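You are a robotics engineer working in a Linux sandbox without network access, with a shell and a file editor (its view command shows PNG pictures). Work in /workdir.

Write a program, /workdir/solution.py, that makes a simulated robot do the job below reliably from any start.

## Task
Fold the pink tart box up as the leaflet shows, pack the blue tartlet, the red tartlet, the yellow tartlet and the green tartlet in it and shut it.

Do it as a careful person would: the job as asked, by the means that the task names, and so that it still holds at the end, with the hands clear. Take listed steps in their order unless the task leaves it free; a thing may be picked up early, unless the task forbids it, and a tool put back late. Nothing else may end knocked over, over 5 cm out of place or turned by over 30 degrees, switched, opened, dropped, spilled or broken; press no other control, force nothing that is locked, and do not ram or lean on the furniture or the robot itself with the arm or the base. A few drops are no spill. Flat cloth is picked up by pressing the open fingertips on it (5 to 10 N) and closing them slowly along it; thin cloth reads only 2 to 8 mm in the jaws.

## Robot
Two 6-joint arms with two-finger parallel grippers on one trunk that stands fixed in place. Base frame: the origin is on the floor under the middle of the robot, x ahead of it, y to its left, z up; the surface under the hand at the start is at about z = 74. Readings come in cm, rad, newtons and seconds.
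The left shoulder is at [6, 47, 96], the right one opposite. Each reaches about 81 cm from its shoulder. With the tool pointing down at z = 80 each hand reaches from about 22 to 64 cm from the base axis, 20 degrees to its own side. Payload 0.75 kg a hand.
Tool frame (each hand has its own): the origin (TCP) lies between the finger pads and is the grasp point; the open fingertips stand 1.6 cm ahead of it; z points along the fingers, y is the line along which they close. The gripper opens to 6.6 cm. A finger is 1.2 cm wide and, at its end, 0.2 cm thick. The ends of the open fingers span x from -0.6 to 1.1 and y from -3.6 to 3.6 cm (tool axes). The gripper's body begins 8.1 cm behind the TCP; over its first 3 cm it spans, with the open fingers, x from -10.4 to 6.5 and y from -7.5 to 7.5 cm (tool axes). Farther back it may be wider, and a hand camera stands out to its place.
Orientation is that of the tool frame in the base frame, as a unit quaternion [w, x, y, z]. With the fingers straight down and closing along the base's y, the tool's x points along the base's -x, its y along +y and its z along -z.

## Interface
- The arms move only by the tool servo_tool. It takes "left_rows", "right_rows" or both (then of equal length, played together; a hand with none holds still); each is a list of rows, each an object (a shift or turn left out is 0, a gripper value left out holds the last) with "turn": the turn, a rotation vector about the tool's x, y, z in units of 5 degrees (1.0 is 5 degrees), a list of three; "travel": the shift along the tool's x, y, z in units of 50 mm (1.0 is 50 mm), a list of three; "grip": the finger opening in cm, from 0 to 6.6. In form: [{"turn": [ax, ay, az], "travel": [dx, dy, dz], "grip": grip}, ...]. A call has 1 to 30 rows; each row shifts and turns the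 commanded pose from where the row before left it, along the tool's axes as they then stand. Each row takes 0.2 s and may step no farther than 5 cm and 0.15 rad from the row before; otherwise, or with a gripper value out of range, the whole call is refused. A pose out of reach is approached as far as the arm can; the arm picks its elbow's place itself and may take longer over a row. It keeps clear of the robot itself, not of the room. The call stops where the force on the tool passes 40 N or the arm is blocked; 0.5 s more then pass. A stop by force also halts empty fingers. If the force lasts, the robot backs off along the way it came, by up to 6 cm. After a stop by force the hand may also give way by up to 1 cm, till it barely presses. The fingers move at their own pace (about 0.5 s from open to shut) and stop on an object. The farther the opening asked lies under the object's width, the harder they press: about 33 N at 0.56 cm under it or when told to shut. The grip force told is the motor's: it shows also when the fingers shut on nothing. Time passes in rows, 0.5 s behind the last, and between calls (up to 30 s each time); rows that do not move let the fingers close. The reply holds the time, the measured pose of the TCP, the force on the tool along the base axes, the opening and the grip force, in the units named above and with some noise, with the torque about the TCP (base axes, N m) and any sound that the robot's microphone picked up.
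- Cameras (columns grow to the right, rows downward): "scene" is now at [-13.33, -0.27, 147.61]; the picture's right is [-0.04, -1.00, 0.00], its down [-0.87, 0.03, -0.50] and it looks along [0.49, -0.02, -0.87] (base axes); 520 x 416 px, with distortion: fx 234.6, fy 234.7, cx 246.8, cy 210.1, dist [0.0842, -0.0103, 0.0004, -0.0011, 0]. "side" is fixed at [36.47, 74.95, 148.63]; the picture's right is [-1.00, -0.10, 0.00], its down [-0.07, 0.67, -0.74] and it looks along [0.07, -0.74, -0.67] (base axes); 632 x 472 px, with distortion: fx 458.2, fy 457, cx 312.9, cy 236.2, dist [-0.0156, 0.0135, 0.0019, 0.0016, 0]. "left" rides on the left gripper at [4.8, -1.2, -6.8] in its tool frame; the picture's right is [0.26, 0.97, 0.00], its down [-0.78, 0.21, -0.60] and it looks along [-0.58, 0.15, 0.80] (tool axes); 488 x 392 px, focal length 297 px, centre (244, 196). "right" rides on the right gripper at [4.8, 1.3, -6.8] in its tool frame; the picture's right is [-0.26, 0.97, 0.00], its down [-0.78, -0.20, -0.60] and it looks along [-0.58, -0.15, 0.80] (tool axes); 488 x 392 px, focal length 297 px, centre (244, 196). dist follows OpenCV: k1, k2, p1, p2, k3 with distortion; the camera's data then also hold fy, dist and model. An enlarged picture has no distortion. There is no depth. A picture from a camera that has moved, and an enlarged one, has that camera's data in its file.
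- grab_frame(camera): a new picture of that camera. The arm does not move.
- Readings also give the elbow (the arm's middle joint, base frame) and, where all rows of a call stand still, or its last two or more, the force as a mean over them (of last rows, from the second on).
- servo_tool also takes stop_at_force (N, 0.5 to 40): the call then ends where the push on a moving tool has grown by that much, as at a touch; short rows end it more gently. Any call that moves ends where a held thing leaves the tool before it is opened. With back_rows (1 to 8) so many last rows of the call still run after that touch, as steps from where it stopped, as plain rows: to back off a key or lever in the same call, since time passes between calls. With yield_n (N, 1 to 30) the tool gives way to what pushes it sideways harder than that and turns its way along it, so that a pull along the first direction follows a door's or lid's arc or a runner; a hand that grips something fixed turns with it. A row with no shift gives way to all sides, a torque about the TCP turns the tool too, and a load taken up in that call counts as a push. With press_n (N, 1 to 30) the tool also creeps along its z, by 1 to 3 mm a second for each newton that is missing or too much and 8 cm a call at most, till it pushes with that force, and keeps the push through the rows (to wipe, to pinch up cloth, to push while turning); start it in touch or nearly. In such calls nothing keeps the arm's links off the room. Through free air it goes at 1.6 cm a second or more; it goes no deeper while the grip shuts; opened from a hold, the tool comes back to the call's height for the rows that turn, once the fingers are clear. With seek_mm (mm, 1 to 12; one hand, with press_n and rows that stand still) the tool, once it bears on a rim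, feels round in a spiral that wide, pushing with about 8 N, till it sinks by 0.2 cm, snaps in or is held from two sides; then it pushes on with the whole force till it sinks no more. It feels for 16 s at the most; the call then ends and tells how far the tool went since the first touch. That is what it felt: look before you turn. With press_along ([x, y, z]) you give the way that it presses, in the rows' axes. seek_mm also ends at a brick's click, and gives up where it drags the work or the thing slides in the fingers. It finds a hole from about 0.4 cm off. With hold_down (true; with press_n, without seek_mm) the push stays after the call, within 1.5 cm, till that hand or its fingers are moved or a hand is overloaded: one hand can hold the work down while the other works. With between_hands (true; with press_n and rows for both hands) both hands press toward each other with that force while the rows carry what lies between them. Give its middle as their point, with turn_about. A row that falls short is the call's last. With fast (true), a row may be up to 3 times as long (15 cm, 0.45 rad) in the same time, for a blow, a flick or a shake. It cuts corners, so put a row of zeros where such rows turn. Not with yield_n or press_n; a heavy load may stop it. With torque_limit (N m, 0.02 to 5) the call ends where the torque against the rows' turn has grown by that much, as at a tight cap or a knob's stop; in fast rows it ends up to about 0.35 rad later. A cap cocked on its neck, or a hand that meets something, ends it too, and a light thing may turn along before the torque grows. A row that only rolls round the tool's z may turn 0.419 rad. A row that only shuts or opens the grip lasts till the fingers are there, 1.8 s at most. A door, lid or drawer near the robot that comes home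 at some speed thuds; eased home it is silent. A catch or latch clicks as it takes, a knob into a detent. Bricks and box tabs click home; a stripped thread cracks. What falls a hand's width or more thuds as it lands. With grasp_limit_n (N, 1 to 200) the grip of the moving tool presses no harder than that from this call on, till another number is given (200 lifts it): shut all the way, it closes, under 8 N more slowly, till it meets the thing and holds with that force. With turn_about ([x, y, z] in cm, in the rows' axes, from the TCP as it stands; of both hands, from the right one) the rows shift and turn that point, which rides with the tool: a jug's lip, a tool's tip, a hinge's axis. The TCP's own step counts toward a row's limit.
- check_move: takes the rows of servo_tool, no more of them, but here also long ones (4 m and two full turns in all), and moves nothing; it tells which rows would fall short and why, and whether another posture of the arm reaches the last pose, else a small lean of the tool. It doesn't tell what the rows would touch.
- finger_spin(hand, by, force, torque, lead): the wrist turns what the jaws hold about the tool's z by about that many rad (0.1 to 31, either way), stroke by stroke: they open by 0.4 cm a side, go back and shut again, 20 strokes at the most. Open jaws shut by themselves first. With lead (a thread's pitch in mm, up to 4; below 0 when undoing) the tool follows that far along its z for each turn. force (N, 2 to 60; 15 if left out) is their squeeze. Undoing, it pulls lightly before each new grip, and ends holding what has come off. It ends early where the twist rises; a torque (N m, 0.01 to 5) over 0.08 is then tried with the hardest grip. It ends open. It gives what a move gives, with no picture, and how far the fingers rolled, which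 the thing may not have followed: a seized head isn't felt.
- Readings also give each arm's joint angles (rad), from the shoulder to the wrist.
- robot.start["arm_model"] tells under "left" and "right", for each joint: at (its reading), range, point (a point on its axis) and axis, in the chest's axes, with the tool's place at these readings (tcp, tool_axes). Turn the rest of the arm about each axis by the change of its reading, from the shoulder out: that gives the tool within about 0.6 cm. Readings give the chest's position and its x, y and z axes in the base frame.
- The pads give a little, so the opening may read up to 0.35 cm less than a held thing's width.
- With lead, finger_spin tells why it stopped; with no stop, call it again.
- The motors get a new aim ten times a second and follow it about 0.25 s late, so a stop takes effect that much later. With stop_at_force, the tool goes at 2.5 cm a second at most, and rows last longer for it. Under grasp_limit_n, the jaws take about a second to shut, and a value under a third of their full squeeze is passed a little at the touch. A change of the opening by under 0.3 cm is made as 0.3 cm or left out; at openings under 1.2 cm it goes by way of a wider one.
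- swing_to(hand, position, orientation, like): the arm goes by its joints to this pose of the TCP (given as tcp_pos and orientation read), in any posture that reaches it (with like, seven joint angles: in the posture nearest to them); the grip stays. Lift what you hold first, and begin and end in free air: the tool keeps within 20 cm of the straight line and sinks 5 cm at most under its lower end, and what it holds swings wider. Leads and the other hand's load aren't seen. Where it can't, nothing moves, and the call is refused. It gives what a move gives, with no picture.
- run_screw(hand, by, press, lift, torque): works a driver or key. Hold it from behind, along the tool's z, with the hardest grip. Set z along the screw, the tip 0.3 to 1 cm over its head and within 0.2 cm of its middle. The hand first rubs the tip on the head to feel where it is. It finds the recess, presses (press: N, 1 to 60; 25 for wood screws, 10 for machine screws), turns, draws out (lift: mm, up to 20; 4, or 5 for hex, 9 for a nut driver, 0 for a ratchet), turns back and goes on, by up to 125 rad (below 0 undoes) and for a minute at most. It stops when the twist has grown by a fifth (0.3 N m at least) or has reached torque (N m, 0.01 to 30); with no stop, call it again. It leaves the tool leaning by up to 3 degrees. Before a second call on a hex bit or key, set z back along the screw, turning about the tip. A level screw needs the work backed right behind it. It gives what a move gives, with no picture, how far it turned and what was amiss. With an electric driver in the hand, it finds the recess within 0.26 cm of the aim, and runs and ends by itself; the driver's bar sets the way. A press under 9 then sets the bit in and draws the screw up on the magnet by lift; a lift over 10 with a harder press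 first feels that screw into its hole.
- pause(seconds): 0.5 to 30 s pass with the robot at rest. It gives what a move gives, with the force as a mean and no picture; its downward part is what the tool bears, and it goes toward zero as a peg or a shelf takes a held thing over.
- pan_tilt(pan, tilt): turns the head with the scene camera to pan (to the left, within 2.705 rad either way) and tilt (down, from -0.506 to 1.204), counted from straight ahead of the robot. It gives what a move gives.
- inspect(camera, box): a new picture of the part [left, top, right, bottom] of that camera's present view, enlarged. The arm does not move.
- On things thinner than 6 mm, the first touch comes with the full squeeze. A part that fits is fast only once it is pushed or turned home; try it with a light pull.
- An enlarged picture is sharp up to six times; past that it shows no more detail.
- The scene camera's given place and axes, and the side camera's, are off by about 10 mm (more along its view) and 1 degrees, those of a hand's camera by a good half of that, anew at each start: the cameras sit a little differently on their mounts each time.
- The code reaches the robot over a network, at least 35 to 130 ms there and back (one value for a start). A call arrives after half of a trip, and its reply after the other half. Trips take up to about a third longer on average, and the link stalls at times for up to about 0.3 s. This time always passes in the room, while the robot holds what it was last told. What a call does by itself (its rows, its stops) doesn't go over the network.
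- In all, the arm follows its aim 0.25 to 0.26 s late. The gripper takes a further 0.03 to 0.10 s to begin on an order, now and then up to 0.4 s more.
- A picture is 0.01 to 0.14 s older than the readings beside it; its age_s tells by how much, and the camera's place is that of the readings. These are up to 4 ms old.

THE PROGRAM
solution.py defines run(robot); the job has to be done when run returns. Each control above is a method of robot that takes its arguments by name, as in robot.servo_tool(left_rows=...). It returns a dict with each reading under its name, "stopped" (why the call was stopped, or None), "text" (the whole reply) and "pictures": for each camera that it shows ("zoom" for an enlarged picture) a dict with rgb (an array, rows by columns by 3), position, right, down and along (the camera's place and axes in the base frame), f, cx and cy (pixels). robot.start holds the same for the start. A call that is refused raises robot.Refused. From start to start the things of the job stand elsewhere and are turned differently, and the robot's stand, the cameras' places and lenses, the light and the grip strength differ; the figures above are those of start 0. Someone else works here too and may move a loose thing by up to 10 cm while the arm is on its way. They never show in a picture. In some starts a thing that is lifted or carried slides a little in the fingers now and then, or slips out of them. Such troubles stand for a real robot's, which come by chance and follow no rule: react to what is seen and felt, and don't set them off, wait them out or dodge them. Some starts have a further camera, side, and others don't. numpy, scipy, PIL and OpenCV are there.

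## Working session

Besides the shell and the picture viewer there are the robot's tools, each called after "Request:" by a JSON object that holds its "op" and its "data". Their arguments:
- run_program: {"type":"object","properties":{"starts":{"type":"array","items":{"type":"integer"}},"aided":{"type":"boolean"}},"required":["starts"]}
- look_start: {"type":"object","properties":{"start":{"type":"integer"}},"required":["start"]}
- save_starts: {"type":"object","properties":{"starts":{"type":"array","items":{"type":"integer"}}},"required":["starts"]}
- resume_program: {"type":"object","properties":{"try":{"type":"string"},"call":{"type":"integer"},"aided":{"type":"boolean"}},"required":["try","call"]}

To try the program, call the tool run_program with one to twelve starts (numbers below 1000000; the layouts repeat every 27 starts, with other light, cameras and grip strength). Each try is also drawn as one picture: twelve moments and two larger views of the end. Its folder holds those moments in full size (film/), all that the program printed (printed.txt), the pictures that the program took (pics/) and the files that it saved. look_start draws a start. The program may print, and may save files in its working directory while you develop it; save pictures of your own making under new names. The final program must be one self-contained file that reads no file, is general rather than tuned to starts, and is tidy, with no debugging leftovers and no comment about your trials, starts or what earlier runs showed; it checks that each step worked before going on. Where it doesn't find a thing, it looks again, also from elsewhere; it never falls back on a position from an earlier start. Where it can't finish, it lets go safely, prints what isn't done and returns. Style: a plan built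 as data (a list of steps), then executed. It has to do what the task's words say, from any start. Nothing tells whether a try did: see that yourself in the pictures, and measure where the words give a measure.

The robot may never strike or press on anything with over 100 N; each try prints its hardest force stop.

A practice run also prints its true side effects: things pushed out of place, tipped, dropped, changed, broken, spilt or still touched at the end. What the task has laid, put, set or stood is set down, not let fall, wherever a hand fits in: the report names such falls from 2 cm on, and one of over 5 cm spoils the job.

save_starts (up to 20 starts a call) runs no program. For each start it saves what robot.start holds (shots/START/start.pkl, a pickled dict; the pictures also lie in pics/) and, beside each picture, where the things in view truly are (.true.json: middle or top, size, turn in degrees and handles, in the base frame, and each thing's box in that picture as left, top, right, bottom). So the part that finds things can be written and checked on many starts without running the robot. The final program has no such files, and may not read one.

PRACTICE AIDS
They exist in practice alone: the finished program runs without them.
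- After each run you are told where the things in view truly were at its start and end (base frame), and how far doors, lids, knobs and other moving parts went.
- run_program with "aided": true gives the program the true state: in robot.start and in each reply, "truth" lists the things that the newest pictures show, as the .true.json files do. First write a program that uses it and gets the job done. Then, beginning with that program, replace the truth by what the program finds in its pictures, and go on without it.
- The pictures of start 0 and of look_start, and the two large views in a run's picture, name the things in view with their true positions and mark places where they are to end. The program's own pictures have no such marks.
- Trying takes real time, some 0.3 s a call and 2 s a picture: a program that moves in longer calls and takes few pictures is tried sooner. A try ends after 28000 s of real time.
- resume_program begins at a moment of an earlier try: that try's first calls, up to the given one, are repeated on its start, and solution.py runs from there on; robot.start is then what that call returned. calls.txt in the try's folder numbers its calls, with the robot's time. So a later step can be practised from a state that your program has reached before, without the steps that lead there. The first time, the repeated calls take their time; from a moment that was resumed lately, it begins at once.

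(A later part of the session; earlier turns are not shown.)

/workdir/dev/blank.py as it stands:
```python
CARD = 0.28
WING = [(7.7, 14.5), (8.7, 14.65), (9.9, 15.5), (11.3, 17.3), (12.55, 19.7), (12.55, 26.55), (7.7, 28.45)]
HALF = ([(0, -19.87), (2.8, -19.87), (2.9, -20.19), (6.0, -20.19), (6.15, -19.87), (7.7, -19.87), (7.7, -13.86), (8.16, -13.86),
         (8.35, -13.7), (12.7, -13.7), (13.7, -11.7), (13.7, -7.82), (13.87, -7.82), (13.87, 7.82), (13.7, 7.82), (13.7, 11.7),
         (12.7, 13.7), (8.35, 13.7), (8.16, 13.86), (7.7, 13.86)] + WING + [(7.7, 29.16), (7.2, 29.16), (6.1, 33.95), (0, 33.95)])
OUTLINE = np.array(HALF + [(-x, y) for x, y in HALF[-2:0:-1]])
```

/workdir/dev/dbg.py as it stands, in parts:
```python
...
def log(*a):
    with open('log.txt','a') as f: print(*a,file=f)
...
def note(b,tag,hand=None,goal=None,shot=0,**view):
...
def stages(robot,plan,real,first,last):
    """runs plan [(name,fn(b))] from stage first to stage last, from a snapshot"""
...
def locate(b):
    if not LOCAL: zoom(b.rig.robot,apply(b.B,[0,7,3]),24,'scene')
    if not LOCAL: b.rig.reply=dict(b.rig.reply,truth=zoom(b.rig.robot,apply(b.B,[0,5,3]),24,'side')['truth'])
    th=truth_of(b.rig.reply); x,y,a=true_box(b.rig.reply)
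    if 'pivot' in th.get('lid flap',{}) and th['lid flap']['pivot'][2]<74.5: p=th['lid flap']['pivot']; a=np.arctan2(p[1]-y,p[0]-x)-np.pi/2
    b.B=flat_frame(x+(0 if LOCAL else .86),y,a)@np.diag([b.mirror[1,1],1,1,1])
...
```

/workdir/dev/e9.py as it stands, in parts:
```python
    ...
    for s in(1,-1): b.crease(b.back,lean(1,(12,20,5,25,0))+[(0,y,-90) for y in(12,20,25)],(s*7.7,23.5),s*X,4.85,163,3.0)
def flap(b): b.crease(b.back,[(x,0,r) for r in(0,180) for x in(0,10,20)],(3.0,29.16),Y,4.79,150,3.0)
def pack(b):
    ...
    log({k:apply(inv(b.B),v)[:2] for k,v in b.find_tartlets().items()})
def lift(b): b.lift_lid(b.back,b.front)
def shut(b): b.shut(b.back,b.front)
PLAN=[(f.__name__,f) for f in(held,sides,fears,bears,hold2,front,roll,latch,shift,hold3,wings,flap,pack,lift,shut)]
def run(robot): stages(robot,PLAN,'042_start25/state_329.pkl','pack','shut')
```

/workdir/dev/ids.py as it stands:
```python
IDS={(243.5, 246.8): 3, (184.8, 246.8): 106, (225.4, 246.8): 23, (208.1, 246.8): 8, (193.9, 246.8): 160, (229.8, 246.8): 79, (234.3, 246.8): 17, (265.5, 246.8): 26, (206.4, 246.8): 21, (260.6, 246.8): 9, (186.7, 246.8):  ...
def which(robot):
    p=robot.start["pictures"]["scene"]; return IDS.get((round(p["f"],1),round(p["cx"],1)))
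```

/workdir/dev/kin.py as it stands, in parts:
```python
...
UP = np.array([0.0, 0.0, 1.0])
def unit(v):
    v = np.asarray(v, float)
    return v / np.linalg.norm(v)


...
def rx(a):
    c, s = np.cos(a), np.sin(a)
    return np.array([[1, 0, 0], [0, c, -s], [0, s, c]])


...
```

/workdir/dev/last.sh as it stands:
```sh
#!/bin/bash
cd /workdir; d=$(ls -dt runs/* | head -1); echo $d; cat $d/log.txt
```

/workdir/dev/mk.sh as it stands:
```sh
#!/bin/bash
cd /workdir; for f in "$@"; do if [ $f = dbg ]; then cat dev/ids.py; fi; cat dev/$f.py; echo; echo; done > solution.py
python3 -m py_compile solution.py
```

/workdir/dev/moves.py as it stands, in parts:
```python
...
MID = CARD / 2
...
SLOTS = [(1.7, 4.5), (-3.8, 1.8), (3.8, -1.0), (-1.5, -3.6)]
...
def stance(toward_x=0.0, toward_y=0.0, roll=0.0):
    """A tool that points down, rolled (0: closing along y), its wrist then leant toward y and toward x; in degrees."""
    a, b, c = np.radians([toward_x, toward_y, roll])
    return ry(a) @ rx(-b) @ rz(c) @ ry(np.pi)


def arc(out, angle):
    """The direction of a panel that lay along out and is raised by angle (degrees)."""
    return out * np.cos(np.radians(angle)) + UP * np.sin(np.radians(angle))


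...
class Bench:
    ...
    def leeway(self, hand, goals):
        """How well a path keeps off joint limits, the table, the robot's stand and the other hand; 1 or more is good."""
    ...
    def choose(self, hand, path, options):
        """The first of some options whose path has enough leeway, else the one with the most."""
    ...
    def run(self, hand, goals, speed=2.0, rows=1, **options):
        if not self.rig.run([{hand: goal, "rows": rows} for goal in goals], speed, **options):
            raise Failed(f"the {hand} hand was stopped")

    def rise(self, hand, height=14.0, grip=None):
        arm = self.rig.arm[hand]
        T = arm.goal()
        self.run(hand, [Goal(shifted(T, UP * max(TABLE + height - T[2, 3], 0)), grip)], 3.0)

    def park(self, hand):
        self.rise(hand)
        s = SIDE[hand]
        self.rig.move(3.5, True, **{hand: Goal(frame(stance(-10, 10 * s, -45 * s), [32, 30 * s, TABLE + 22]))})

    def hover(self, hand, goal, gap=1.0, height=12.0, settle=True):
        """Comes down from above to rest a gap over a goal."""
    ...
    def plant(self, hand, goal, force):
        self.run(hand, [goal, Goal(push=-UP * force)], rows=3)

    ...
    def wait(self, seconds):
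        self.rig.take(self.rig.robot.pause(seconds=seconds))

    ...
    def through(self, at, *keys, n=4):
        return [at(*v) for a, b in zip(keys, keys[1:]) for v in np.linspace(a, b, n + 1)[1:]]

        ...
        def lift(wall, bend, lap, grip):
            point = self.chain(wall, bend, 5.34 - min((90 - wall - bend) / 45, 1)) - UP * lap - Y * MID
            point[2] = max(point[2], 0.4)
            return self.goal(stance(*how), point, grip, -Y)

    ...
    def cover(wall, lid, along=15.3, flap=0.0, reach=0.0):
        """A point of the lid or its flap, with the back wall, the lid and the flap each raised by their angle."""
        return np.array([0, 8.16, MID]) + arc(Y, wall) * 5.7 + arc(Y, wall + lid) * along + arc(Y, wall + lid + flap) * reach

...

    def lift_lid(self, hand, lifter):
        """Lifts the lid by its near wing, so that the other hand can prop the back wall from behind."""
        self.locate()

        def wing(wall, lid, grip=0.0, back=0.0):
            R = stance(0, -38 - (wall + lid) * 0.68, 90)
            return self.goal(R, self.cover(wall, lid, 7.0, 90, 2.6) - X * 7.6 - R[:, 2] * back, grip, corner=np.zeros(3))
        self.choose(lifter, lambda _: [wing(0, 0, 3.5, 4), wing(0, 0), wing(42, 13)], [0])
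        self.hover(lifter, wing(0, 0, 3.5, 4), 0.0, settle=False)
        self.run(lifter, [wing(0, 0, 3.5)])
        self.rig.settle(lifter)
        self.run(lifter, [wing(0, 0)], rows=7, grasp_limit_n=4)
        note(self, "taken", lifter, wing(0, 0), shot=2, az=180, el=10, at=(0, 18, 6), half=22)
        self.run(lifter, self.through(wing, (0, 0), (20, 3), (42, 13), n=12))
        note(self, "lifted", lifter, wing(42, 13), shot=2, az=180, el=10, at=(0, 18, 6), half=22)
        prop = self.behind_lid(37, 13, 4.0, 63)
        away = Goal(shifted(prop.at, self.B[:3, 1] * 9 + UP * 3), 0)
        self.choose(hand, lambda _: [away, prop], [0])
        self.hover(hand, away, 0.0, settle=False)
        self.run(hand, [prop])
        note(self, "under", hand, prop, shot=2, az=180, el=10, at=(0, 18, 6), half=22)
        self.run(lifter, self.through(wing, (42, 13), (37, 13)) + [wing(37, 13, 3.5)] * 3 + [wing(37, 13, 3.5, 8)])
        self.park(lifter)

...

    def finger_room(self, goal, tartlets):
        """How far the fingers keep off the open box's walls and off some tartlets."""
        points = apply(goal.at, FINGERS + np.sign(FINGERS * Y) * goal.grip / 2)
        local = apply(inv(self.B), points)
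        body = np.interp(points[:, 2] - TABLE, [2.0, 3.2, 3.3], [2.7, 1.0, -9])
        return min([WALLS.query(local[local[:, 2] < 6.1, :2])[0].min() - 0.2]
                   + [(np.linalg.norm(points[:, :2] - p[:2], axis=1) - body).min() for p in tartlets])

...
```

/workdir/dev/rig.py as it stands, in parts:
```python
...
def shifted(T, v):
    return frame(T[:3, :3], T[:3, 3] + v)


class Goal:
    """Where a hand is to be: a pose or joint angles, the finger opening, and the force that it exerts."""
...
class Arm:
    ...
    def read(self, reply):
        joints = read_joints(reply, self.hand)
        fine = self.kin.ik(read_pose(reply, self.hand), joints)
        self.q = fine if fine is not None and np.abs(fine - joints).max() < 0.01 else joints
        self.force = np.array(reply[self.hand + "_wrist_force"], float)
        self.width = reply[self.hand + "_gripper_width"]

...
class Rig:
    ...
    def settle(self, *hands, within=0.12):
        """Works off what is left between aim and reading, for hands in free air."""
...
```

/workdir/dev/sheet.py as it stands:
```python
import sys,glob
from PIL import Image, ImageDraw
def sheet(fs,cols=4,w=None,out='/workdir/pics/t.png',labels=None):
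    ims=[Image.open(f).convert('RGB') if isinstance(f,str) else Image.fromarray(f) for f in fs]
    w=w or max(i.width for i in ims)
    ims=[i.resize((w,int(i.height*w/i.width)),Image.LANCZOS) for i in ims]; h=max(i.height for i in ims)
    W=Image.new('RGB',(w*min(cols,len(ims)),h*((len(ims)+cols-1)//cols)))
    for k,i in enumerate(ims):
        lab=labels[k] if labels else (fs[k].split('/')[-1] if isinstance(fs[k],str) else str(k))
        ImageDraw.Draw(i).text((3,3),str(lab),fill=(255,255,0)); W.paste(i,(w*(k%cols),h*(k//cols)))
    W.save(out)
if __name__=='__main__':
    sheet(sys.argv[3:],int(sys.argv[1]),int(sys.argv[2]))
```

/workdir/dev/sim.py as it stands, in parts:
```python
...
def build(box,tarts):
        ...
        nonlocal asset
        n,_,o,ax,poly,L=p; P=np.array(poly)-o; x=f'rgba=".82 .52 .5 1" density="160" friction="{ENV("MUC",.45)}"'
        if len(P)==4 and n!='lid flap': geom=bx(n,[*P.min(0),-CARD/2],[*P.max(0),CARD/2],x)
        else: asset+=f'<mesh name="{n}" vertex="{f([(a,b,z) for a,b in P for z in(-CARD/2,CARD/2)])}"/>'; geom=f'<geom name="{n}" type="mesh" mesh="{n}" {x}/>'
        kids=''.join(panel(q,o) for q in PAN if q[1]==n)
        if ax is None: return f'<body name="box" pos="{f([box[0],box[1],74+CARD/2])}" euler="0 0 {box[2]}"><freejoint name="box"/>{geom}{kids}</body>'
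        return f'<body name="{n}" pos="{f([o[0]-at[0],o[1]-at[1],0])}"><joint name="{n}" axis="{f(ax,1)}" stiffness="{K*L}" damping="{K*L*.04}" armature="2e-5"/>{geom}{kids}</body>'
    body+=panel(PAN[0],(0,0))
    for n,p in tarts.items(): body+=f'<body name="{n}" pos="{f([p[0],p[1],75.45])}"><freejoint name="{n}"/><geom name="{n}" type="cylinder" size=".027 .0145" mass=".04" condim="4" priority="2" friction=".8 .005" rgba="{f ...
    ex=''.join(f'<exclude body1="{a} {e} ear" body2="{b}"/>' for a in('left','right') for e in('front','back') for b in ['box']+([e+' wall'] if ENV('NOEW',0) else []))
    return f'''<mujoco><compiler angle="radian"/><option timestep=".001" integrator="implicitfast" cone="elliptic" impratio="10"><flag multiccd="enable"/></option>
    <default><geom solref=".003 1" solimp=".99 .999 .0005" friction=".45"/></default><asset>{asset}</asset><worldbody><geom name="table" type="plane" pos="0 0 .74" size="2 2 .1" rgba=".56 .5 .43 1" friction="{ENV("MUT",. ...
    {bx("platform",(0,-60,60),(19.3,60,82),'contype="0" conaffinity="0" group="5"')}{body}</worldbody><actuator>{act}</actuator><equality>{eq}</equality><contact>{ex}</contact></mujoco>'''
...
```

Request:
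{"op": "resume_program", "data": {"try": "042_start25", "call": 329, "aided": true}}

```text
start 25: the program ran to its end; ended at 849 s after 167 calls; force stops 1, the hardest at 43 N; side effects: tartbox lid is still touched; picture: runs/044_start25/film.png
truly, at the start (base frame, cm): pink tart box middle [37.1, -6.0, 74.1], turned 5.0 degrees; blue tartlet middle [40.7, 36.2, 75.4], turned -72.0 degrees; pink tart box inside top [37.1, -5.8, 74.3], turned 5.0 degrees; red tartlet middle [49.4, 30.6, 75.4], turned 43.0 degrees; yellow tartlet middle [31.8, -40.3, 75.4], turned 9.0 degrees; green tartlet middle [42.1, -41.3, 75.4], turned -137.0 degrees; pink tart box back wall middle [36.1, 5.0, 74.1], turned to -0.0 degrees (shut 90.0, open 0.0); pink tart box lid middle [35.2, 15.5, 74.1], turned to 0.0 degrees (shut 90.0, open 0.0); pink tart box left back ear middle [25.2, 3.8, 74.1], turned to 0.0 degrees (shut 90.0, open 0.0); pink tart box right back ear middle [47.1, 5.7, 74.1], turned to 0.0 degrees (shut 90.0, open 0.0); pink tart box left lid wing middle [25.3, 15.0, 74.1], turned to 0.0 degrees (shut 90.0, open 0.0); pink tart box right lid wing middle [45.1, 16.7, 74.1], turned to 0.0 degrees (shut 90.0, open 0.0); pink tart box left side middle [26.1, -6.9, 74.1], turned to -0.0 degrees (shut 90.0, open 0.0); pink tart box left front ear middle [27.1, -17.6, 74.1], turned to -0.0 degrees (shut 90.0, open 0.0); pink tart box front wall middle [38.0, -17.0, 74.1], turned to -0.0 degrees (shut 90.0, open 0.0); pink tart box wall top middle [38.3, -20.1, 74.1], turned to -0.0 degrees (shut 90.0, open 0.0)
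truly, at the end (base frame, cm): pink tart box middle [39.0, -6.3, 74.3], turned 2.0 degrees; blue tartlet middle [40.7, -1.5, 76.0], turned -138.0 degrees; pink tart box inside top [39.0, -6.2, 74.5], turned 2.0 degrees; red tartlet middle [42.8, -7.0, 75.9], turned -1.0 degrees; yellow tartlet middle [38.1, -10.4, 75.8], turned 56.0 degrees; green tartlet middle [34.8, -4.7, 75.9], turned -157.0 degrees; pink tart box lid middle [38.3, 12.4, 82.5], turned to 11.6 degrees (shut 90.0, open 0.0); pink tart box wall top middle [39.3, -14.3, 79.9], turned to 83.2 degrees (shut 90.0, open 0.0); pink tart box front wall middle [39.3, -14.5, 77.0], turned to 89.6 degrees (shut 90.0, open 0.0); pink tart box inner wall middle [39.3, -13.8, 77.1], turned to 96.0 degrees (shut 90.0, open 0.0); pink tart box left lid wing middle [30.7, 10.9, 84.3], turned to 91.7 degrees (shut 90.0, open 0.0); pink tart box right lid wing middle [45.8, 11.5, 84.3], turned to 96.0 degrees (shut 90.0, open 0.0); pink tart box lid flap middle [38.1, 16.6, 89.4], turned to 87.4 degrees (shut 90.0, open 0.0); pink tart box back wall middle [38.6, 4.3, 75.9], turned to 29.3 degrees (shut 90.0, open 0.0); pink tart box left back ear middle [33.5, 1.3, 77.3], turned to 89.0 degrees (shut 90.0, open 0.0); pink tart box left side middle [30.9, -6.7, 77.2], turned to 90.1 degrees (shut 90.0, open 0.0)
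truly, parts that move: pink tart box back wall turns from 90 (shut) to 0 (open) degrees: -0 at the start, -0.1 to 29.3 on the way, 29.3 at the end; pink tart box lid turns from 90 (shut) to 0 (open) degrees: 0 at the start, -0.5 to 11.6 on the way, 11.6 at the end; pink tart box left back ear turns from 90 (shut) to 0 (open) degrees: 0 at the start, 0 to 89.1 on the way, 89 at the end; pink tart box right back ear turns from 90 (shut) to 0 (open) degrees: 0 at the start, 0 to 89.9 on the way, 89.8 at the end; pink tart box left lid wing turns from 90 (shut) to 0 (open) degrees: 0 at the start, 0 to 91.7 on the way, 91.7 at the end; pink tart box right lid wing turns from 90 (shut) to 0 (open) degrees: 0 at the start, 0 to 96.1 on the way, 96 at the end; pink tart box left side turns from 90 (shut) to 0 (open) degrees: -0 at the start, -0 to 90.1 on the way, 90.1 at the end; pink tart box left front ear turns from 90 (shut) to 0 (open) degrees: -0 at the start, -0 to 89.6 on the way, 89.6 at the end
```

```bash
cd /workdir; dev/last.sh; ls runs/044*/pics/*.png | xargs -n1 basename | tr '\n' ' '
```

```text
runs/044_start25
#339 plan (np.float64(1.0888636346565772), 'left', 0, 0, -30, 0)  | box=37.9,-3.6,2 
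#342 seen [41.78 36.07 73.67] 0.85 1.00  |  
#352 taken at 4.4,39.4,0.26 e -0.0,-0.1,0.1 g5.22/4 P0 F5,-1,-0 |  
#358 held [ 0.03  0.01 -0.29] 1.00  |  
#364 put at 1.8,4.6,1.26 e 0.1,0.2,-0.0 g5.22/4 P0 F2,-2,3 |  
#374 plan (np.float64(0.8799978199193931), 'left', 20, 20, 10, 2)  |  
#377 seen [50.57 30.43 73.73] 0.84 1.00  |  
#387 taken at 12.7,33.8,0.95 e -0.3,0.2,0.6 g5.12/5 P0 F2,-1,-0 |  
#393 held [ 0.26 -0.26 -0.72] 0.94  |  
#398 put at 3.5,-0.7,1.65 e -0.1,0.1,-0.2 g5.12/5 P0 F0,0,2 |  
#408 plan (1.2233333333333332, 'right', -10, 0, 10, 3)  |  
#411 seen [ 32.82 -40.45  73.74] 0.78 1.00  |  
#419 taken at -7.2,-36.7,0.22 e -0.0,-0.0,-0.1 g5.22/3 P0 F1,0,4 |  
#425 held [-0.42  0.35  1.24] 0.64  |  
#431 put at -1.1,-4.1,0.31 e 0.0,-0.1,0.5 g5.22/4 P0 F-7,-6,8 |  
#441 plan (np.float64(0.8647384594459983), 'right', -20, 0, -70, 1)  | box=38.0,-3.8,2 
#444 seen [ 43.16 -41.51  73.48] 0.89 1.00  |  
#452 taken at 2.7,-37.8,-0.05 e -0.1,0.0,-0.2 g5.22/4 P0 F2,-0,5 |  
#458 held [0.62 0.18 1.69] 0.67  |  
#464 put at -4.3,1.8,0.26 e 0.2,0.2,0.8 g5.25/4 P0 F-5,-8,7 |  
{'blue': array([1.88, 4.83]), 'red': array([ 3.77, -0.74]), 'yellow': array([-1.05, -4.06]), 'green': array([-4.13,  1.96])}
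#473 == pack  |  
snapshot 473
#475 choose 0 [ 2.1  1.3  3.7  3.   5.   1.1 10. ]  |  
#483 taken at -7.5,20.6,2.78 e 0.1,-0.2,0.0 g0.26/6 P0 F5,8,-0 | llw=90 lf=87 box=38.1,-3.8,2 
#485 lifted at -7.3,14.2,11.42 e 0.3,-0.1,0.2 g0.26/5 P0 F5,8,-6 | bw=14 llw=89 lid=12 box=39.0,-6.6,3 t10 
#485 choose 0 [ 3.5  3.7  5.7  2.2  5.2  1.7 23.5]  |  
#489 under at 0.4,15.2,6.98 e 0.4,-0.2,0.4 g0.00/26 P0 F-4,4,4 | lid=11 box=39.0,-6.7,3 t11 
#493 == lift  | bw=12 llw=92 lid=10 box=38.4,-7.1,1 t11 
snapshot 493
   #495 servo_tool ['stopped in row 5 (right hand): the force on the tool passed its limit at 43 N (the readings are from after the stop); the commanded pose is now the measured one']
FAILED shut the right hand was stopped
#496 shut  | bw=29 lid=12 wt=83 box=39.0,-6.3,2 t1 
385_zoom.png 390_zoom.png 391_zoom.png 392_zoom.png 393_zoom.png 394_zoom.png 395_scene.png 398_left.png 408_zoom.png 414_left.png 420_zoom.png 426_zoom.png 427_zoom.png 428_zoom.png 429_zoom.png 430_zoom.png 431_scene.png 434_left.png 444_zoom.png 450_left.png 455_zoom.png 460_zoom.png 461_zoom.png 462_zoom.png 463_zoom.png 465_zoom.png 466_scene.png 469_right.png 477_zoom.png 483_right.png 489_zoom.png 494_zoom.png 495_zoom.png 496_zoom.png 497_zoom.png 498_zoom.png 499_scene.png 502_right.png 510_zoom.png 516_right.png 522_zoom.png 527_zoom.png 528_zoom.png 529_zoom.png 530_scene.png 531_zoom.png 532_zoom.png 533_zoom.png 541_zoom.png 543_zoom.png 547_zoom.png 551_zoom.png 554_zoom.png 
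```

```bash
cd /workdir/runs/044_start25/pics; python3 /workdir/dev/sheet.py 3 480 532_zoom.png 516_right.png 522_zoom.png 541_zoom.png 543_zoom.png 547_zoom.png 551_zoom.png 554_zoom.png 390_zoom.png
```

```text
(no output)
```

View /workdir/pics/t.png

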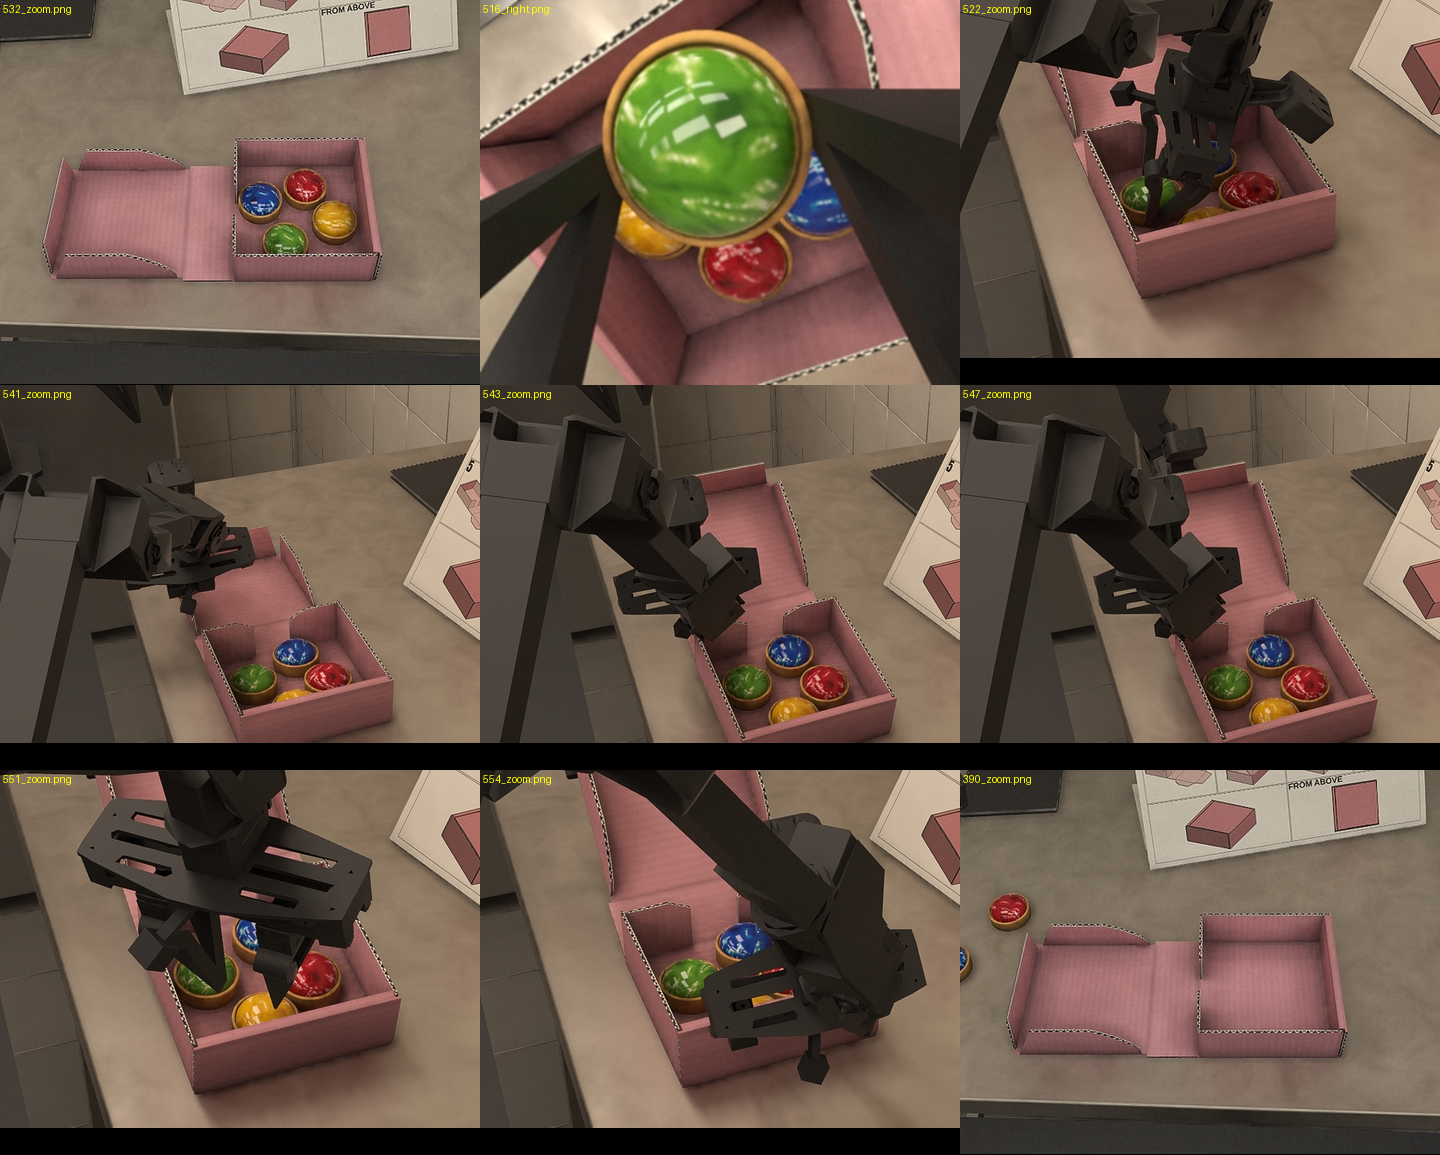

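```bash
cd /workdir
python3 - <<'E'
s=open('dev/moves.py').read()
a=s.index('    def lift_lid('); b=s.index('    def finger_room(')
s=s[:a]+'''    def steady(self, hand):
        """Lays the open fingers across the front wall's top and bears down on it."""
        self.locate()
        R = stance(0, -50, 90)
        goal = self.goal(R, np.array([0, -7.45, 6.0]) + unit(R @ [-0.324, 0, 1]) * 1.2, 5.0)
        self.hover(hand, goal)
        self.plant(hand, goal, 14)
        note(self, "steady", hand, goal)

    def lift_lid(self, hand, flap):
        """Lifts the lid by its flap till the creases have set enough for a finger to get under it."""
        self.locate()

        def at(wall, lid, grip=0.0, back=0.0):
            return self.goal(stance(0, 90 - wall - lid - flap, 0), self.cover(wall, lid, 15.3, flap, 2.4 + back), grip)
        self.choose(hand, lambda _: [at(0, 0, 4, 4), at(0, 0), at(46, 28)], [0])
        self.hover(hand, at(0, 0, 4, 4), 0.0, settle=False)
        self.run(hand, [at(0, 0, 4)])
        self.rig.settle(hand)
        self.run(hand, [at(0, 0)], rows=6, grasp_limit_n=12)
        note(self, "taken", hand, at(0, 0), shot=2, az=180, el=10, at=(0, 12, 8), half=24)
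        self.run(hand, self.through(at, (0, 0), (46, 28), n=24))
        self.wait(8)
        note(self, "lifted", hand, at(46, 28), shot=2, az=180, el=10, at=(0, 12, 8), half=24)
        self.run(hand, self.through(at, (46, 28), (17, 7), n=12) + [at(17, 7, 4)] * 3 + [at(17, 7, 4, 4.5)])
        note(self, "left", hand, at(17, 7), shot=1, az=180, el=10, at=(0, 12, 8), half=24)

    def stand_lid(self, hand):
        """Gets a finger under the lid's end, stands the lid up, and holds it till the creases have set."""
        at = self.behind_lid
        keys = [(7, 3, 12.6, 56, 0), (25, 12, 12.6, 56, 0.3), (78, 42, 12.6, 50, 1)]
        away = Goal(shifted(at(*keys[0]).at, self.B[:3, 1] * 11), 0)
        self.choose(hand, lambda _: [away] + [at(*key) for key in keys], [0])
        self.hover(hand, away, 0.0, 14, settle=False)
        self.run(hand, [at(*keys[0])])
        note(self, "under", hand, at(*keys[0]), shot=2, az=180, el=10, at=(0, 12, 8), half=24)
        self.run(hand, self.through(at, *keys, n=16), 1.0)
        self.wait(8)
        note(self, "stood", hand, at(*keys[2]), shot=2, az=180, el=10, at=(0, 12, 8), half=24)
        self.run(hand, self.through(at, keys[2], (34, 14, 12.6, 60, 0), n=12))
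        note(self, "left", hand, at(34, 14, 12.6, 60), shot=1, az=180, el=10, at=(0, 12, 8), half=24)

    def shut(self, hand, guide):
        """Stands the back wall against the ears, lays the lid over, and tucks the flap in."""
        at = self.behind_lid
        keys = [(34, 14, 4, 63, 0), (65, 20, 4, 60, 1), (90, 26, 4, 55, 2), (91, 48, 4.3, 48, 3), (91, 56, 4.5, 45, 3.5)]
        self.choose(hand, lambda _: [at(*key) for key in keys], [0])
        self.run(hand, [at(*keys[0])])
        for a, b in zip(keys, keys[1:]):
            self.run(hand, self.through(at, a, b, n=14), 1.0)
            self.wait(3)
            note(self, "lid %d %d" % b[:2], hand, at(*b), shot=2, az=180, el=10, at=(0, 5, 8), half=20)

        def flap(lid, angle, gap=0.0):
            normal = arc(Y, 90 + lid + angle + 90)
            return self.goal(stance(0, -60, 90), self.cover(90, lid, 15.3, angle, 3.0) - normal * (MID + gap), 5.0, corner=Y, push=normal * (gap == 0))
        here = self.rig.arm[guide].goal()
        self.run(guide, [Goal(), Goal(shifted(here, UP * 2 - self.B[:3, 1] * 5))], rows=2)
        self.run(guide, [flap(56, 40, 2.5), flap(58, 60, 0.1), flap(62, 80), flap(66, 104)], 1.0)
        note(self, "guide", guide, flap(66, 104), shot=2, az=180, el=10)
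        self.rig.run([{hand: at(91, a, 4.5, 42, 4), guide: flap(np.clip(a, 66, 75), 106)} for a in np.linspace(58, 79, 15)], 1.0)
        note(self, "entered", guide, flap(75, 106), shot=2, az=180, el=10)
        self.run(guide, [Goal(shifted(flap(75, 106).at, UP - self.B[:3, 1] * 5))])
        note(self, "alone", hand, at(91, 79, 4.5, 42), shot=1, az=180, el=10)
        press = self.goal(stance(0, -50, 90), self.cover(90, 90, 14.0) + UP * MID, 5.0)
        self.run(guide, [Goal(shifted(press.at, UP * 5 - self.B[:3, 1] * 5)), Goal(shifted(press.at, UP * 4))])
        self.run(guide, [press, Goal(push=-UP * 10)], 0.5, 3)
        self.run(hand, [Goal(), Goal(shifted(self.rig.arm[hand].goal(), UP * 5 + self.B[:3, 1] * 3))], rows=2)
        self.wait(10)
        note(self, "pressed", guide, press, shot=2, az=180, el=10)
        self.run(guide, [press], rows=3)
        self.rise(guide, 20)
        note(self, "released", shot=2, az=180, el=10)
        self.wait(8)
        self.park(guide)
        self.park(hand)

'''+s[b:]
open('dev/moves.py','w').write(s)
s=open('dev/e9.py').read()
s=s.replace("Y,4.79,150,3.0)","Y,4.79,108,2.0)").replace("def lift(b): b.lift_lid(b.back,b.front)","def lift(b): b.park(b.back); b.park(b.front); b.steady(b.front); b.lift_lid(b.back,62); b.stand_lid(b.back)")
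s=s.replace("flap,pack,lift","flap,lift").replace("042_start25/state_329.pkl','pack'","042_start25/state_304.pkl','flap'")
open('dev/e9.py','w').write(s)
s=open('dev/sim.py').read()
s=s.replace('mass=".04"','mass=".025"')
open('dev/sim.py','w').write(s)
E
dev/mk.sh kin blank rig calib tart moves dbg e9; BOX="(39.5,-4,0)" K=0.011 FROM=flap MUTE=insist,planted,pinched,pried python3 dev/sim.py 25
```

```text
#189 choose (10, 0, 0) [ 3.3  2.2 13.3 14.6  1.8  1.9 30.3]  |  | 
#199 up at 3.1,30.8,3.76 e 0.1,1.0,0.3 g5.54/2 P2 F-0,5,3 | lf=70 box=40.0,-2.3,-1 | Rfp-lid:15 Lfp-blue:5 Lfp-table:21 Lfm-lf:13 Lfp-lf:11 Lfm-lid:1
#207 set at 3.0,28.1,3.57 e 0.0,-0.1,0.1 g5.53/2 P5 F1,4,1 | lf=107 box=39.9,-2.3,-1 | Lfp-lf:4 Rfp-lid:15
#209 free  | lf=60 | Lfp-lf:4 Rfp-lid:16
#209 == flap  |  | 
#216 steady at 0.0,-6.3,5.60 e 0.0,0.0,0.1 g5.00/0 P14 F0,0,14 | fw=91 wt=91 box=39.9,-2.7,-0 | Rfp-lid:14 Rfp-wt:7 Rfm-wt:7
#216 choose 0 [ 3.3  2.2 13.3 14.6  1.8  1.9 30.3]  |  | 
FAILED lift the left hand has no room
#216 lift  |  | 
== sim 25 time 496 calls 27 pics 0 real 6
```

View /workdir/pics/t.png

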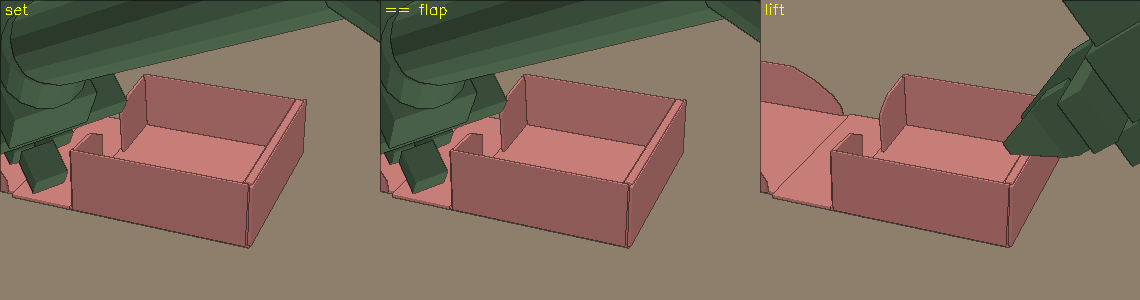

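```bash
cd /workdir; cat > dev/e10.py <<'E'
def test(b):
    b.park(b.back); b.park(b.front); b.steady(b.front)
    for r in(0,180):
     for tx in(-30,-15,0,15):
        out=[]
        for wall,lid in((0,0),(20,10),(35,20),(46,28)):
            R=rx(np.radians(wall+lid+62-90))@stance(tx,0,r)
            s=b.leeway(b.back,[b.goal(R,b.cover(wall,lid,15.3,62,2.4))]); out.append('%.1f/%d'%(s,np.argmin(b.why)) if s>-9 else '-')
        log(r,tx,*out)
PLAN=[('flap',None),('test',test)]
def run(robot): stages(robot,PLAN,'','test','test')
E
dev/mk.sh kin blank rig calib tart moves dbg e10; BOX="(39.5,-4,0)" K=0.011 FROM=test TO=test python3 dev/sim.py 25
```

```text
#216 steady at 0.0,-6.3,5.60 e 0.0,0.0,0.1 g5.00/0 P14 F0,0,14 | fw=91 wt=91 box=39.9,-2.7,-0 | Rfp-lid:14 Rfp-wt:7 Rfm-wt:7
0 -30 1.2/0 2.1/0 2.7/1 1.4/1
0 -15 1.0/0 2.8/0 2.2/1 0.5/1
0 0 2.2/0 3.0/1 1.7/1 -
0 15 2.3/5 2.6/1 1.1/1 -
180 -30 1.2/0 2.1/0 2.7/1 1.4/1
180 -15 1.0/0 2.8/0 2.2/1 0.5/1
180 0 2.1/3 3.0/1 1.7/1 -
180 15 1.0/3 2.5/3 1.1/1 -
#216 == test  |  | 
== sim 25 time 496 calls 7 pics 0 real 1
```

```bash
cd /workdir; python3 - <<'E'
s=open('dev/moves.py').read()
s=s.replace("self.goal(stance(0, 90 - wall - lid - flap, 0), self.cover(wall, lid, 15.3, flap, 2.4 + back), grip)","self.goal(rx(np.radians(wall + lid + flap - 90)) @ stance(-25), self.cover(wall, lid, 15.3, flap, 2.2 + back), grip, corner=np.zeros(3))")
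open('dev/moves.py','w').write(s)
E
dev/mk.sh kin blank rig calib tart moves dbg e9; BOX="(39.5,-4,0)" K=0.011 FROM=lift MUTE=insist,planted,pinched,pried python3 dev/sim.py 25
```

```text
#216 steady at 0.0,-6.3,5.60 e 0.0,0.0,0.1 g5.00/0 P14 F0,0,14 | fw=91 wt=91 box=39.9,-2.7,-0 | Rfp-lid:14 Rfp-wt:7 Rfm-wt:7
#216 choose 0 [ 0.8  1.3  3.1  7.7  6.4  2.  15.7]  |  | 
#220 taken at 0.0,30.2,2.09 e 0.0,-0.0,0.0 g0.27/12 P0 F-0,0,0 | fw=90 lf=62 | Rfp-wt:7 Rfm-wt:6 Lfp-lf:12 Lfm-lf:12
FAILED lift the left arm does not reach [39. 27. 81.]
#220 lift  |  | 
== sim 25 time 503 calls 11 pics 0 real 3
```

View /workdir/pics/t.png

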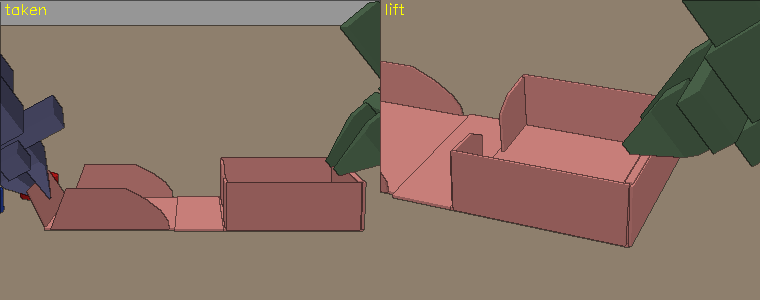

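```bash
cd /workdir; python3 - <<'E'
s=open('dev/moves.py').read()
s=s.replace("@ stance(-25), self.cover","@ stance(-((wall + lid) / 15.5) ** 2), self.cover").replace("rows=6, grasp_limit_n=12","rows=7, grasp_limit_n=6")
open('dev/moves.py','w').write(s)
E
dev/mk.sh kin blank rig calib tart moves dbg e9; BOX="(39.5,-4,0)" K=0.011 FROM=lift MUTE=insist,planted,pinched,pried python3 dev/sim.py 25
```

```text
#216 steady at 0.0,-6.3,5.60 e 0.0,0.0,0.1 g5.00/0 P14 F0,0,14 | fw=91 wt=91 box=39.9,-2.7,-0 | Rfp-lid:14 Rfp-wt:7 Rfm-wt:7
#216 choose 0 [ 2.1  1.1 10.7 14.4  6.2  2.4 24.4]  |  | 
#220 taken at 0.0,30.2,2.08 e 0.0,0.0,-0.0 g0.28/6 P0 F-0,0,0 | fw=90 lf=61 | Rfp-wt:7 Rfm-wt:6 Lfp-lf:6 Lfm-lf:6
#222 lifted at -0.0,14.9,20.45 e -0.0,0.1,-0.0 g0.28/6 P0 F-0,0,-0 | bw=40 lid=33 lf=62 box=39.9,-2.8,-0 t1 | Lfp-lf:7 Lfm-lf:7 Rfp-wt:8 Rfm-wt:7 fw-lfe:1 fw-rfe:1
#223 left at -0.0,28.1,14.71 e -0.0,0.3,4.5 g4.00/0 P0 F0,0,0 | bw=10 lid=8 lf=60 box=39.9,-2.8,-0 | Lfp-lf:7 Lfm-lf:7 Rfp-wt:8 Rfm-wt:5
#223 choose 0 [ 2.4  2.7  7.8  2.   8.2  0.7 25.3]  |  | 
#226 under at 1.2,27.7,3.12 e 1.2,1.5,0.2 g0.00/0 P0 F-1,5,7 | box=39.8,-2.8,-0 | Rfp-wt:8 Rfm-wt:5 Lfp-blue:4 Lfm-blue:10 Lcam-blue:14
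#229 stood at -0.1,3.1,16.60 e -0.1,-0.0,-0.1 g0.00/0 P1 F0,1,0 | bw=70 llw=95 lid=51 lf=61 box=39.8,-2.8,-0 t2 | Lcam-blue:7 Rfp-wt:8 Rfm-wt:6 Lfp-lid:1
#230 left at -0.0,21.4,12.62 e -0.0,-0.0,0.0 g-0.00/0 P0 F0,0,0 | bw=32 llw=94 lid=23 box=39.8,-2.8,-0 t1 | Lfp-lid:1 Rfp-wt:8 Rfm-wt:6
#230 == lift  |  | 
#230 choose 0 [ 2.1  2.7  6.6  2.7  7.3  1.5 25.3]  |  | 
#233 lid 65 20 at -0.0,11.0,9.32 e -0.0,-0.1,0.0 g0.00/0 P1 F0,1,0 | bw=56 lid=36 box=39.8,-2.9,-0 t1 | Rfp-wt:8 Rfm-wt:6 iw-rfe:1 iw-lfe:1 Lfp-lid:1
#235 lid 90 26 at -0.0,6.5,9.45 e -0.0,-0.0,-0.1 g0.00/0 P2 F0,1,1 | bw=82 lid=43 | Lfp-lid:1 Rfp-wt:6 Rfm-wt:6
#237 lid 91 48 at -0.0,5.1,8.42 e -0.0,0.2,-0.3 g-0.00/0 P3 F-0,2,1 | bw=91 llw=95 ls=92 lid=53 rs=92 box=39.8,-2.9,-0 t2 | Lfp-lid:2 Rfp-wt:6 Rfm-wt:6 Lfm-lid:1 llw-ls:2 rlw-rs:2 bw-lbe:1 bw-rbe:1
#239 lid 91 56 at 0.3,5.0,7.89 e 0.3,0.6,-0.5 g0.00/0 P3 F-1,5,2 | lid=55 lf=60 box=40.0,-3.2,-1 t1 | Lfp-lid:5 Rfp-wt:8 Rfm-wt:6 bw-lbe:3 bw-rbe:2 Lfm-lid:3 Rfm-lf:1
#241 guide at -0.3,-6.2,9.18 e -0.3,0.3,0.0 g5.00/0 P1 F0,0,0 | bw=82 lid=50 lf=61 rs=93 wt=90 box=39.7,-5.7,1 | Lfp-lid:12 Lfm-lid:5 Rfp-wt:7 Rfm-wt:4 bw-lbe:2 rlw-rs:1 bw-rbe:2 Rfp-lf:4
#242 entered at -0.3,-6.4,6.86 e -0.3,0.3,0.1 g5.00/0 P1 F-0,-0,-0 | bw=85 llw=94 lid=60 rbe=90 rs=92 box=39.8,-6.2,0 | Lfp-lid:8 llw-ls:2 lbe-llw:13 rlw-rs:2 rbe-rlw:13 Lfm-lid:2
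#243 alone at -0.1,3.2,7.33 e -0.1,-0.5,0.6 g0.00/0 P4 F0,-1,6 | lbe=89 lid=61 | Lfp-lid:3 Lfm-lid:2 lbe-llw:1 rbe-rlw:2
#247 pressed at -0.1,-6.4,4.37 e -0.1,-0.6,-1.6 g5.00/0 P10 F-0,-0,0 | bw=49 lbe=90 lfe=91 ls=93 lid=30 lf=68 rbe=91 rfe=91 rs=93 box=40.0,-10.8,0 | Lfp-lid:17 Lfm-lid:6 lbe-llw:1 rbe-rlw:2 Rfp-lf:5 Rcam-fw:1
#249 released  | lfe=90 rbe=92 rfe=90 box=40.0,-10.7,0 | Rcam-fw:1
#254 == shut  |  | 
== sim 25 time 623 calls 45 pics 0 real 23
```

View /workdir/pics/t.png

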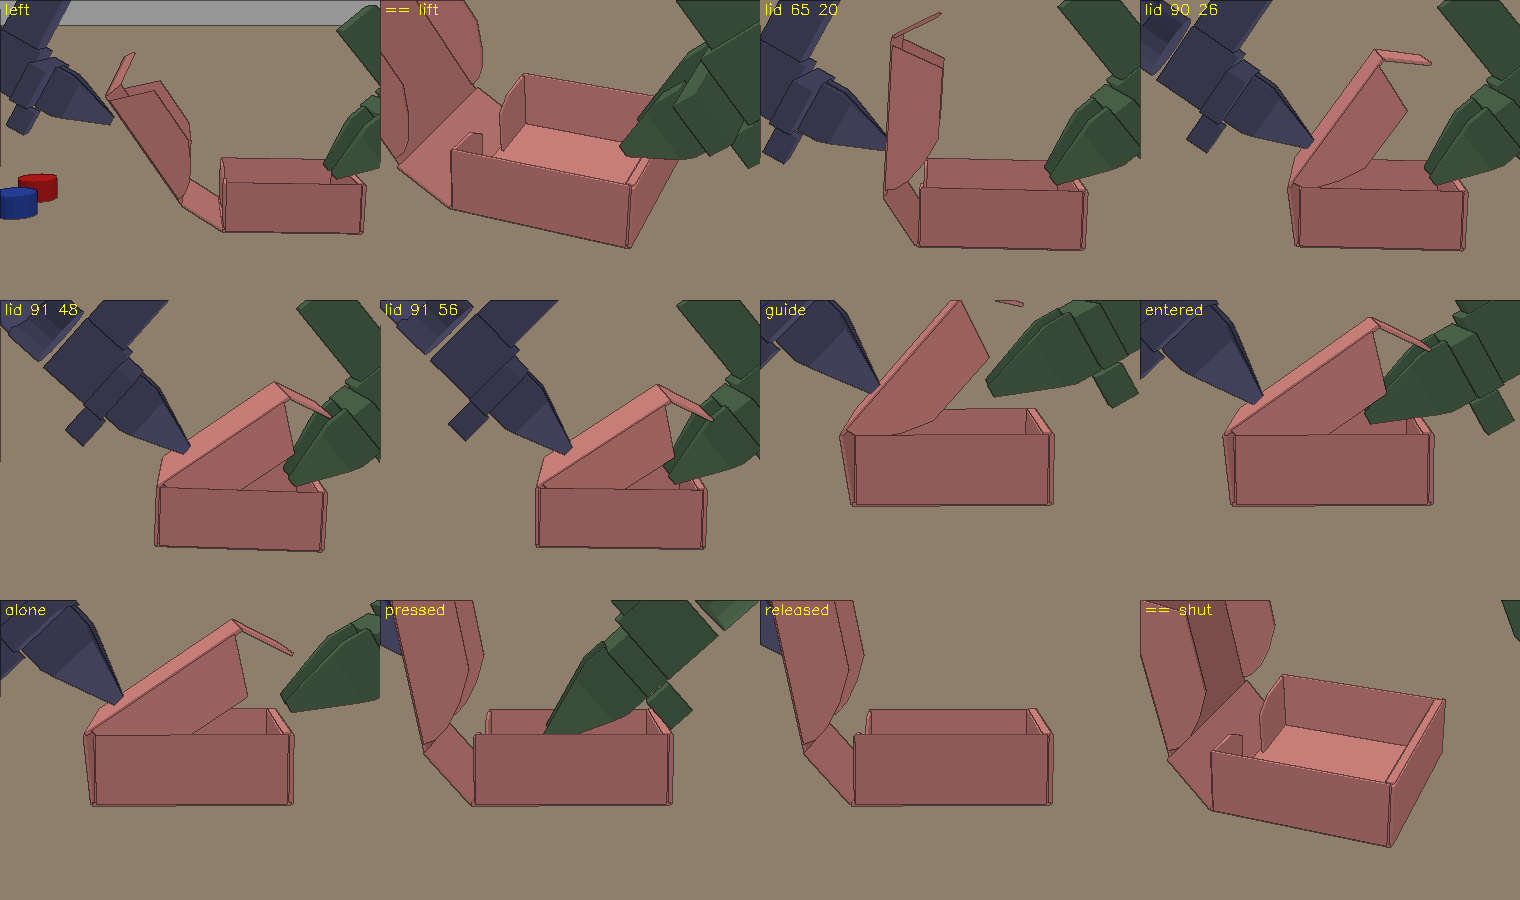

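```bash
cd /workdir; python3 - <<'E'
s=open('dev/moves.py').read()
a=s.index('    def shut('); b=s.index('    def finger_room(')
s=s[:a]+'''    def shut(self, hand, guide):
        """Stands the back wall against the ears, lays the lid over, and tucks the flap in."""
        at = self.behind_lid

        def go(a, b, wait):
            self.run(hand, self.through(at, a, b, n=14), 1.0)
            self.wait(wait)
            note(self, "lid %d %d" % b[:2], hand, at(*b), shot=2, az=180, el=10, at=(0, 5, 8), half=20)

        def stop(gap, z=2.5):
            return self.goal(stance(0, -50, 90), [0, -8.3 - gap, z], 5.0, corner=Y)

        def flap(lid, angle, gap=0.0):
            normal = arc(Y, 90 + lid + angle + 90)
            return self.goal(stance(0, -55, 90), self.cover(90, lid, 15.3, angle, 2.8) - normal * (MID + gap), 5.0, corner=Y, push=normal * (gap == 0))
        keys = [(34, 14, 3, 63, 0), (65, 20, 3, 60, 1), (93, 28, 3, 55, 2.5), (92, 64, 3.2, 45, 3.5)]
        self.choose(hand, lambda _: [at(*key) for key in keys], [0])
        self.run(hand, [at(*keys[0])])
        go(*keys[:2], 0.5)
        go(*keys[1:3], 8)
        self.run(guide, [Goal(), stop(-1.5, 7.2), stop(2.5, 7.2), stop(3.0), stop(0.0)], 1.0, 2)
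        note(self, "backstop", guide, stop(0), shot=2, az=180, el=10, at=(0, 5, 8), half=20)
        go(*keys[2:4], 3)
        self.run(guide, [stop(5), stop(6, 10), flap(62, 45, 2.0), flap(64, 60, 0.1), flap(66, 80), flap(68, 104)], 1.0)
        note(self, "guide", guide, flap(68, 104), shot=2, az=180, el=10)
        self.rig.run([{hand: at(91, a, 3.2, 42, 4.5), guide: flap(np.clip(a, 68, 76), 106)} for a in np.linspace(64, 80, 15)], 1.0)
        note(self, "entered", guide, flap(76, 106), shot=2, az=180, el=10)
        self.run(guide, [Goal(shifted(flap(76, 106).at, -self.B[:3, 1] * 4))], 1.0)
        note(self, "alone", hand, at(91, 80, 3.2, 42), shot=1, az=180, el=10)
        press = self.goal(stance(0, -45, 90), self.cover(90, 90, 13.5) + UP * MID, 5.0)
        self.run(guide, [Goal(shifted(press.at, UP * 6 - self.B[:3, 1] * 5)), Goal(shifted(press.at, UP * 5))])
        self.run(guide, [press, Goal(push=-UP * 10)], 0.5, 3)
        self.run(hand, [Goal(), Goal(shifted(self.rig.arm[hand].goal(), UP * 5 + self.B[:3, 1] * 3))], rows=2)
        self.wait(10)
        note(self, "pressed", guide, press, shot=2, az=180, el=10)
        self.run(guide, [press], rows=3)
        self.rise(guide, 20)
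        note(self, "released", shot=2, az=180, el=10)
        self.wait(8)
        self.park(guide)
        self.park(hand)

'''+s[b:]
open('dev/moves.py','w').write(s)
E
dev/mk.sh kin blank rig calib tart moves dbg e9; BOX="(39.5,-4,0)" K=0.011 FROM=shut MUTE=insist,planted,pinched,pried python3 dev/sim.py 25
```

```text
#230 choose 0 [ 2.1  2.8  6.5  2.6  7.7  1.2 24.1]  |  | 
#233 lid 65 20 at -0.0,10.9,8.33 e -0.0,-0.0,0.0 g0.00/0 P1 F0,1,0 | bw=58 lid=35 box=39.8,-2.9,-0 t1 | Rfp-wt:8 Rfm-wt:6 iw-rfe:1 iw-lfe:1 Lfp-lid:1
#235 lid 93 28 at -0.0,6.4,8.37 e -0.0,-0.0,-0.1 g0.00/0 P2 F0,1,1 | bw=89 llw=95 lid=39 | Lfp-lid:2 Rfp-wt:6 Rfm-wt:6 Lfm-lid:1 llw-ls:2 rlw-rs:2
#236 backstop at 0.1,-7.6,3.85 e 0.1,0.7,1.4 g5.00/0 P0 F-1,0,9 | bw=47 llw=94 lid=25 wt=90 box=39.5,-10.6,0 | Lfp-lid:2 Rfp-wt:13 Rfm-wt:10 iw-rfe:1 fw-lfe:3 fw-rfe:3
#238 lid 92 64 at -0.6,5.0,6.71 e -0.6,-0.1,-0.6 g-0.00/0 P4 F-0,0,0 | bw=53 lid=28 | Rfp-wt:5 Rfm-wt:3 Lfp-lid:1
#239 guide at -0.3,-6.3,8.87 e -0.3,0.3,0.1 g5.00/0 P1 F0,0,0 | bw=46 lid=24 box=39.4,-15.0,-0 | Rfp-wt:9 Rfm-wt:4 iw-lfe:3 iw-rfe:3 Rfp-iw:5 Rfm-iw:4 Rfp-box:8
#240 entered at -0.3,-6.4,6.81 e -0.3,0.3,0.1 g5.00/0 P1 F0,0,0 |  | 
#241 alone at -0.7,4.9,5.60 e -0.7,-0.0,-0.9 g0.00/0 P4 F0,0,0 | box=39.3,-15.2,-0 | Rcam-wt:4
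#245 pressed at -0.4,-6.0,4.27 e -0.4,-0.7,-1.7 g5.00/0 P10 F0,0,0 |  | 
#247 released  |  | 
#252 == shut  |  | 
== sim 25 time 624 calls 22 pics 0 real 8
```

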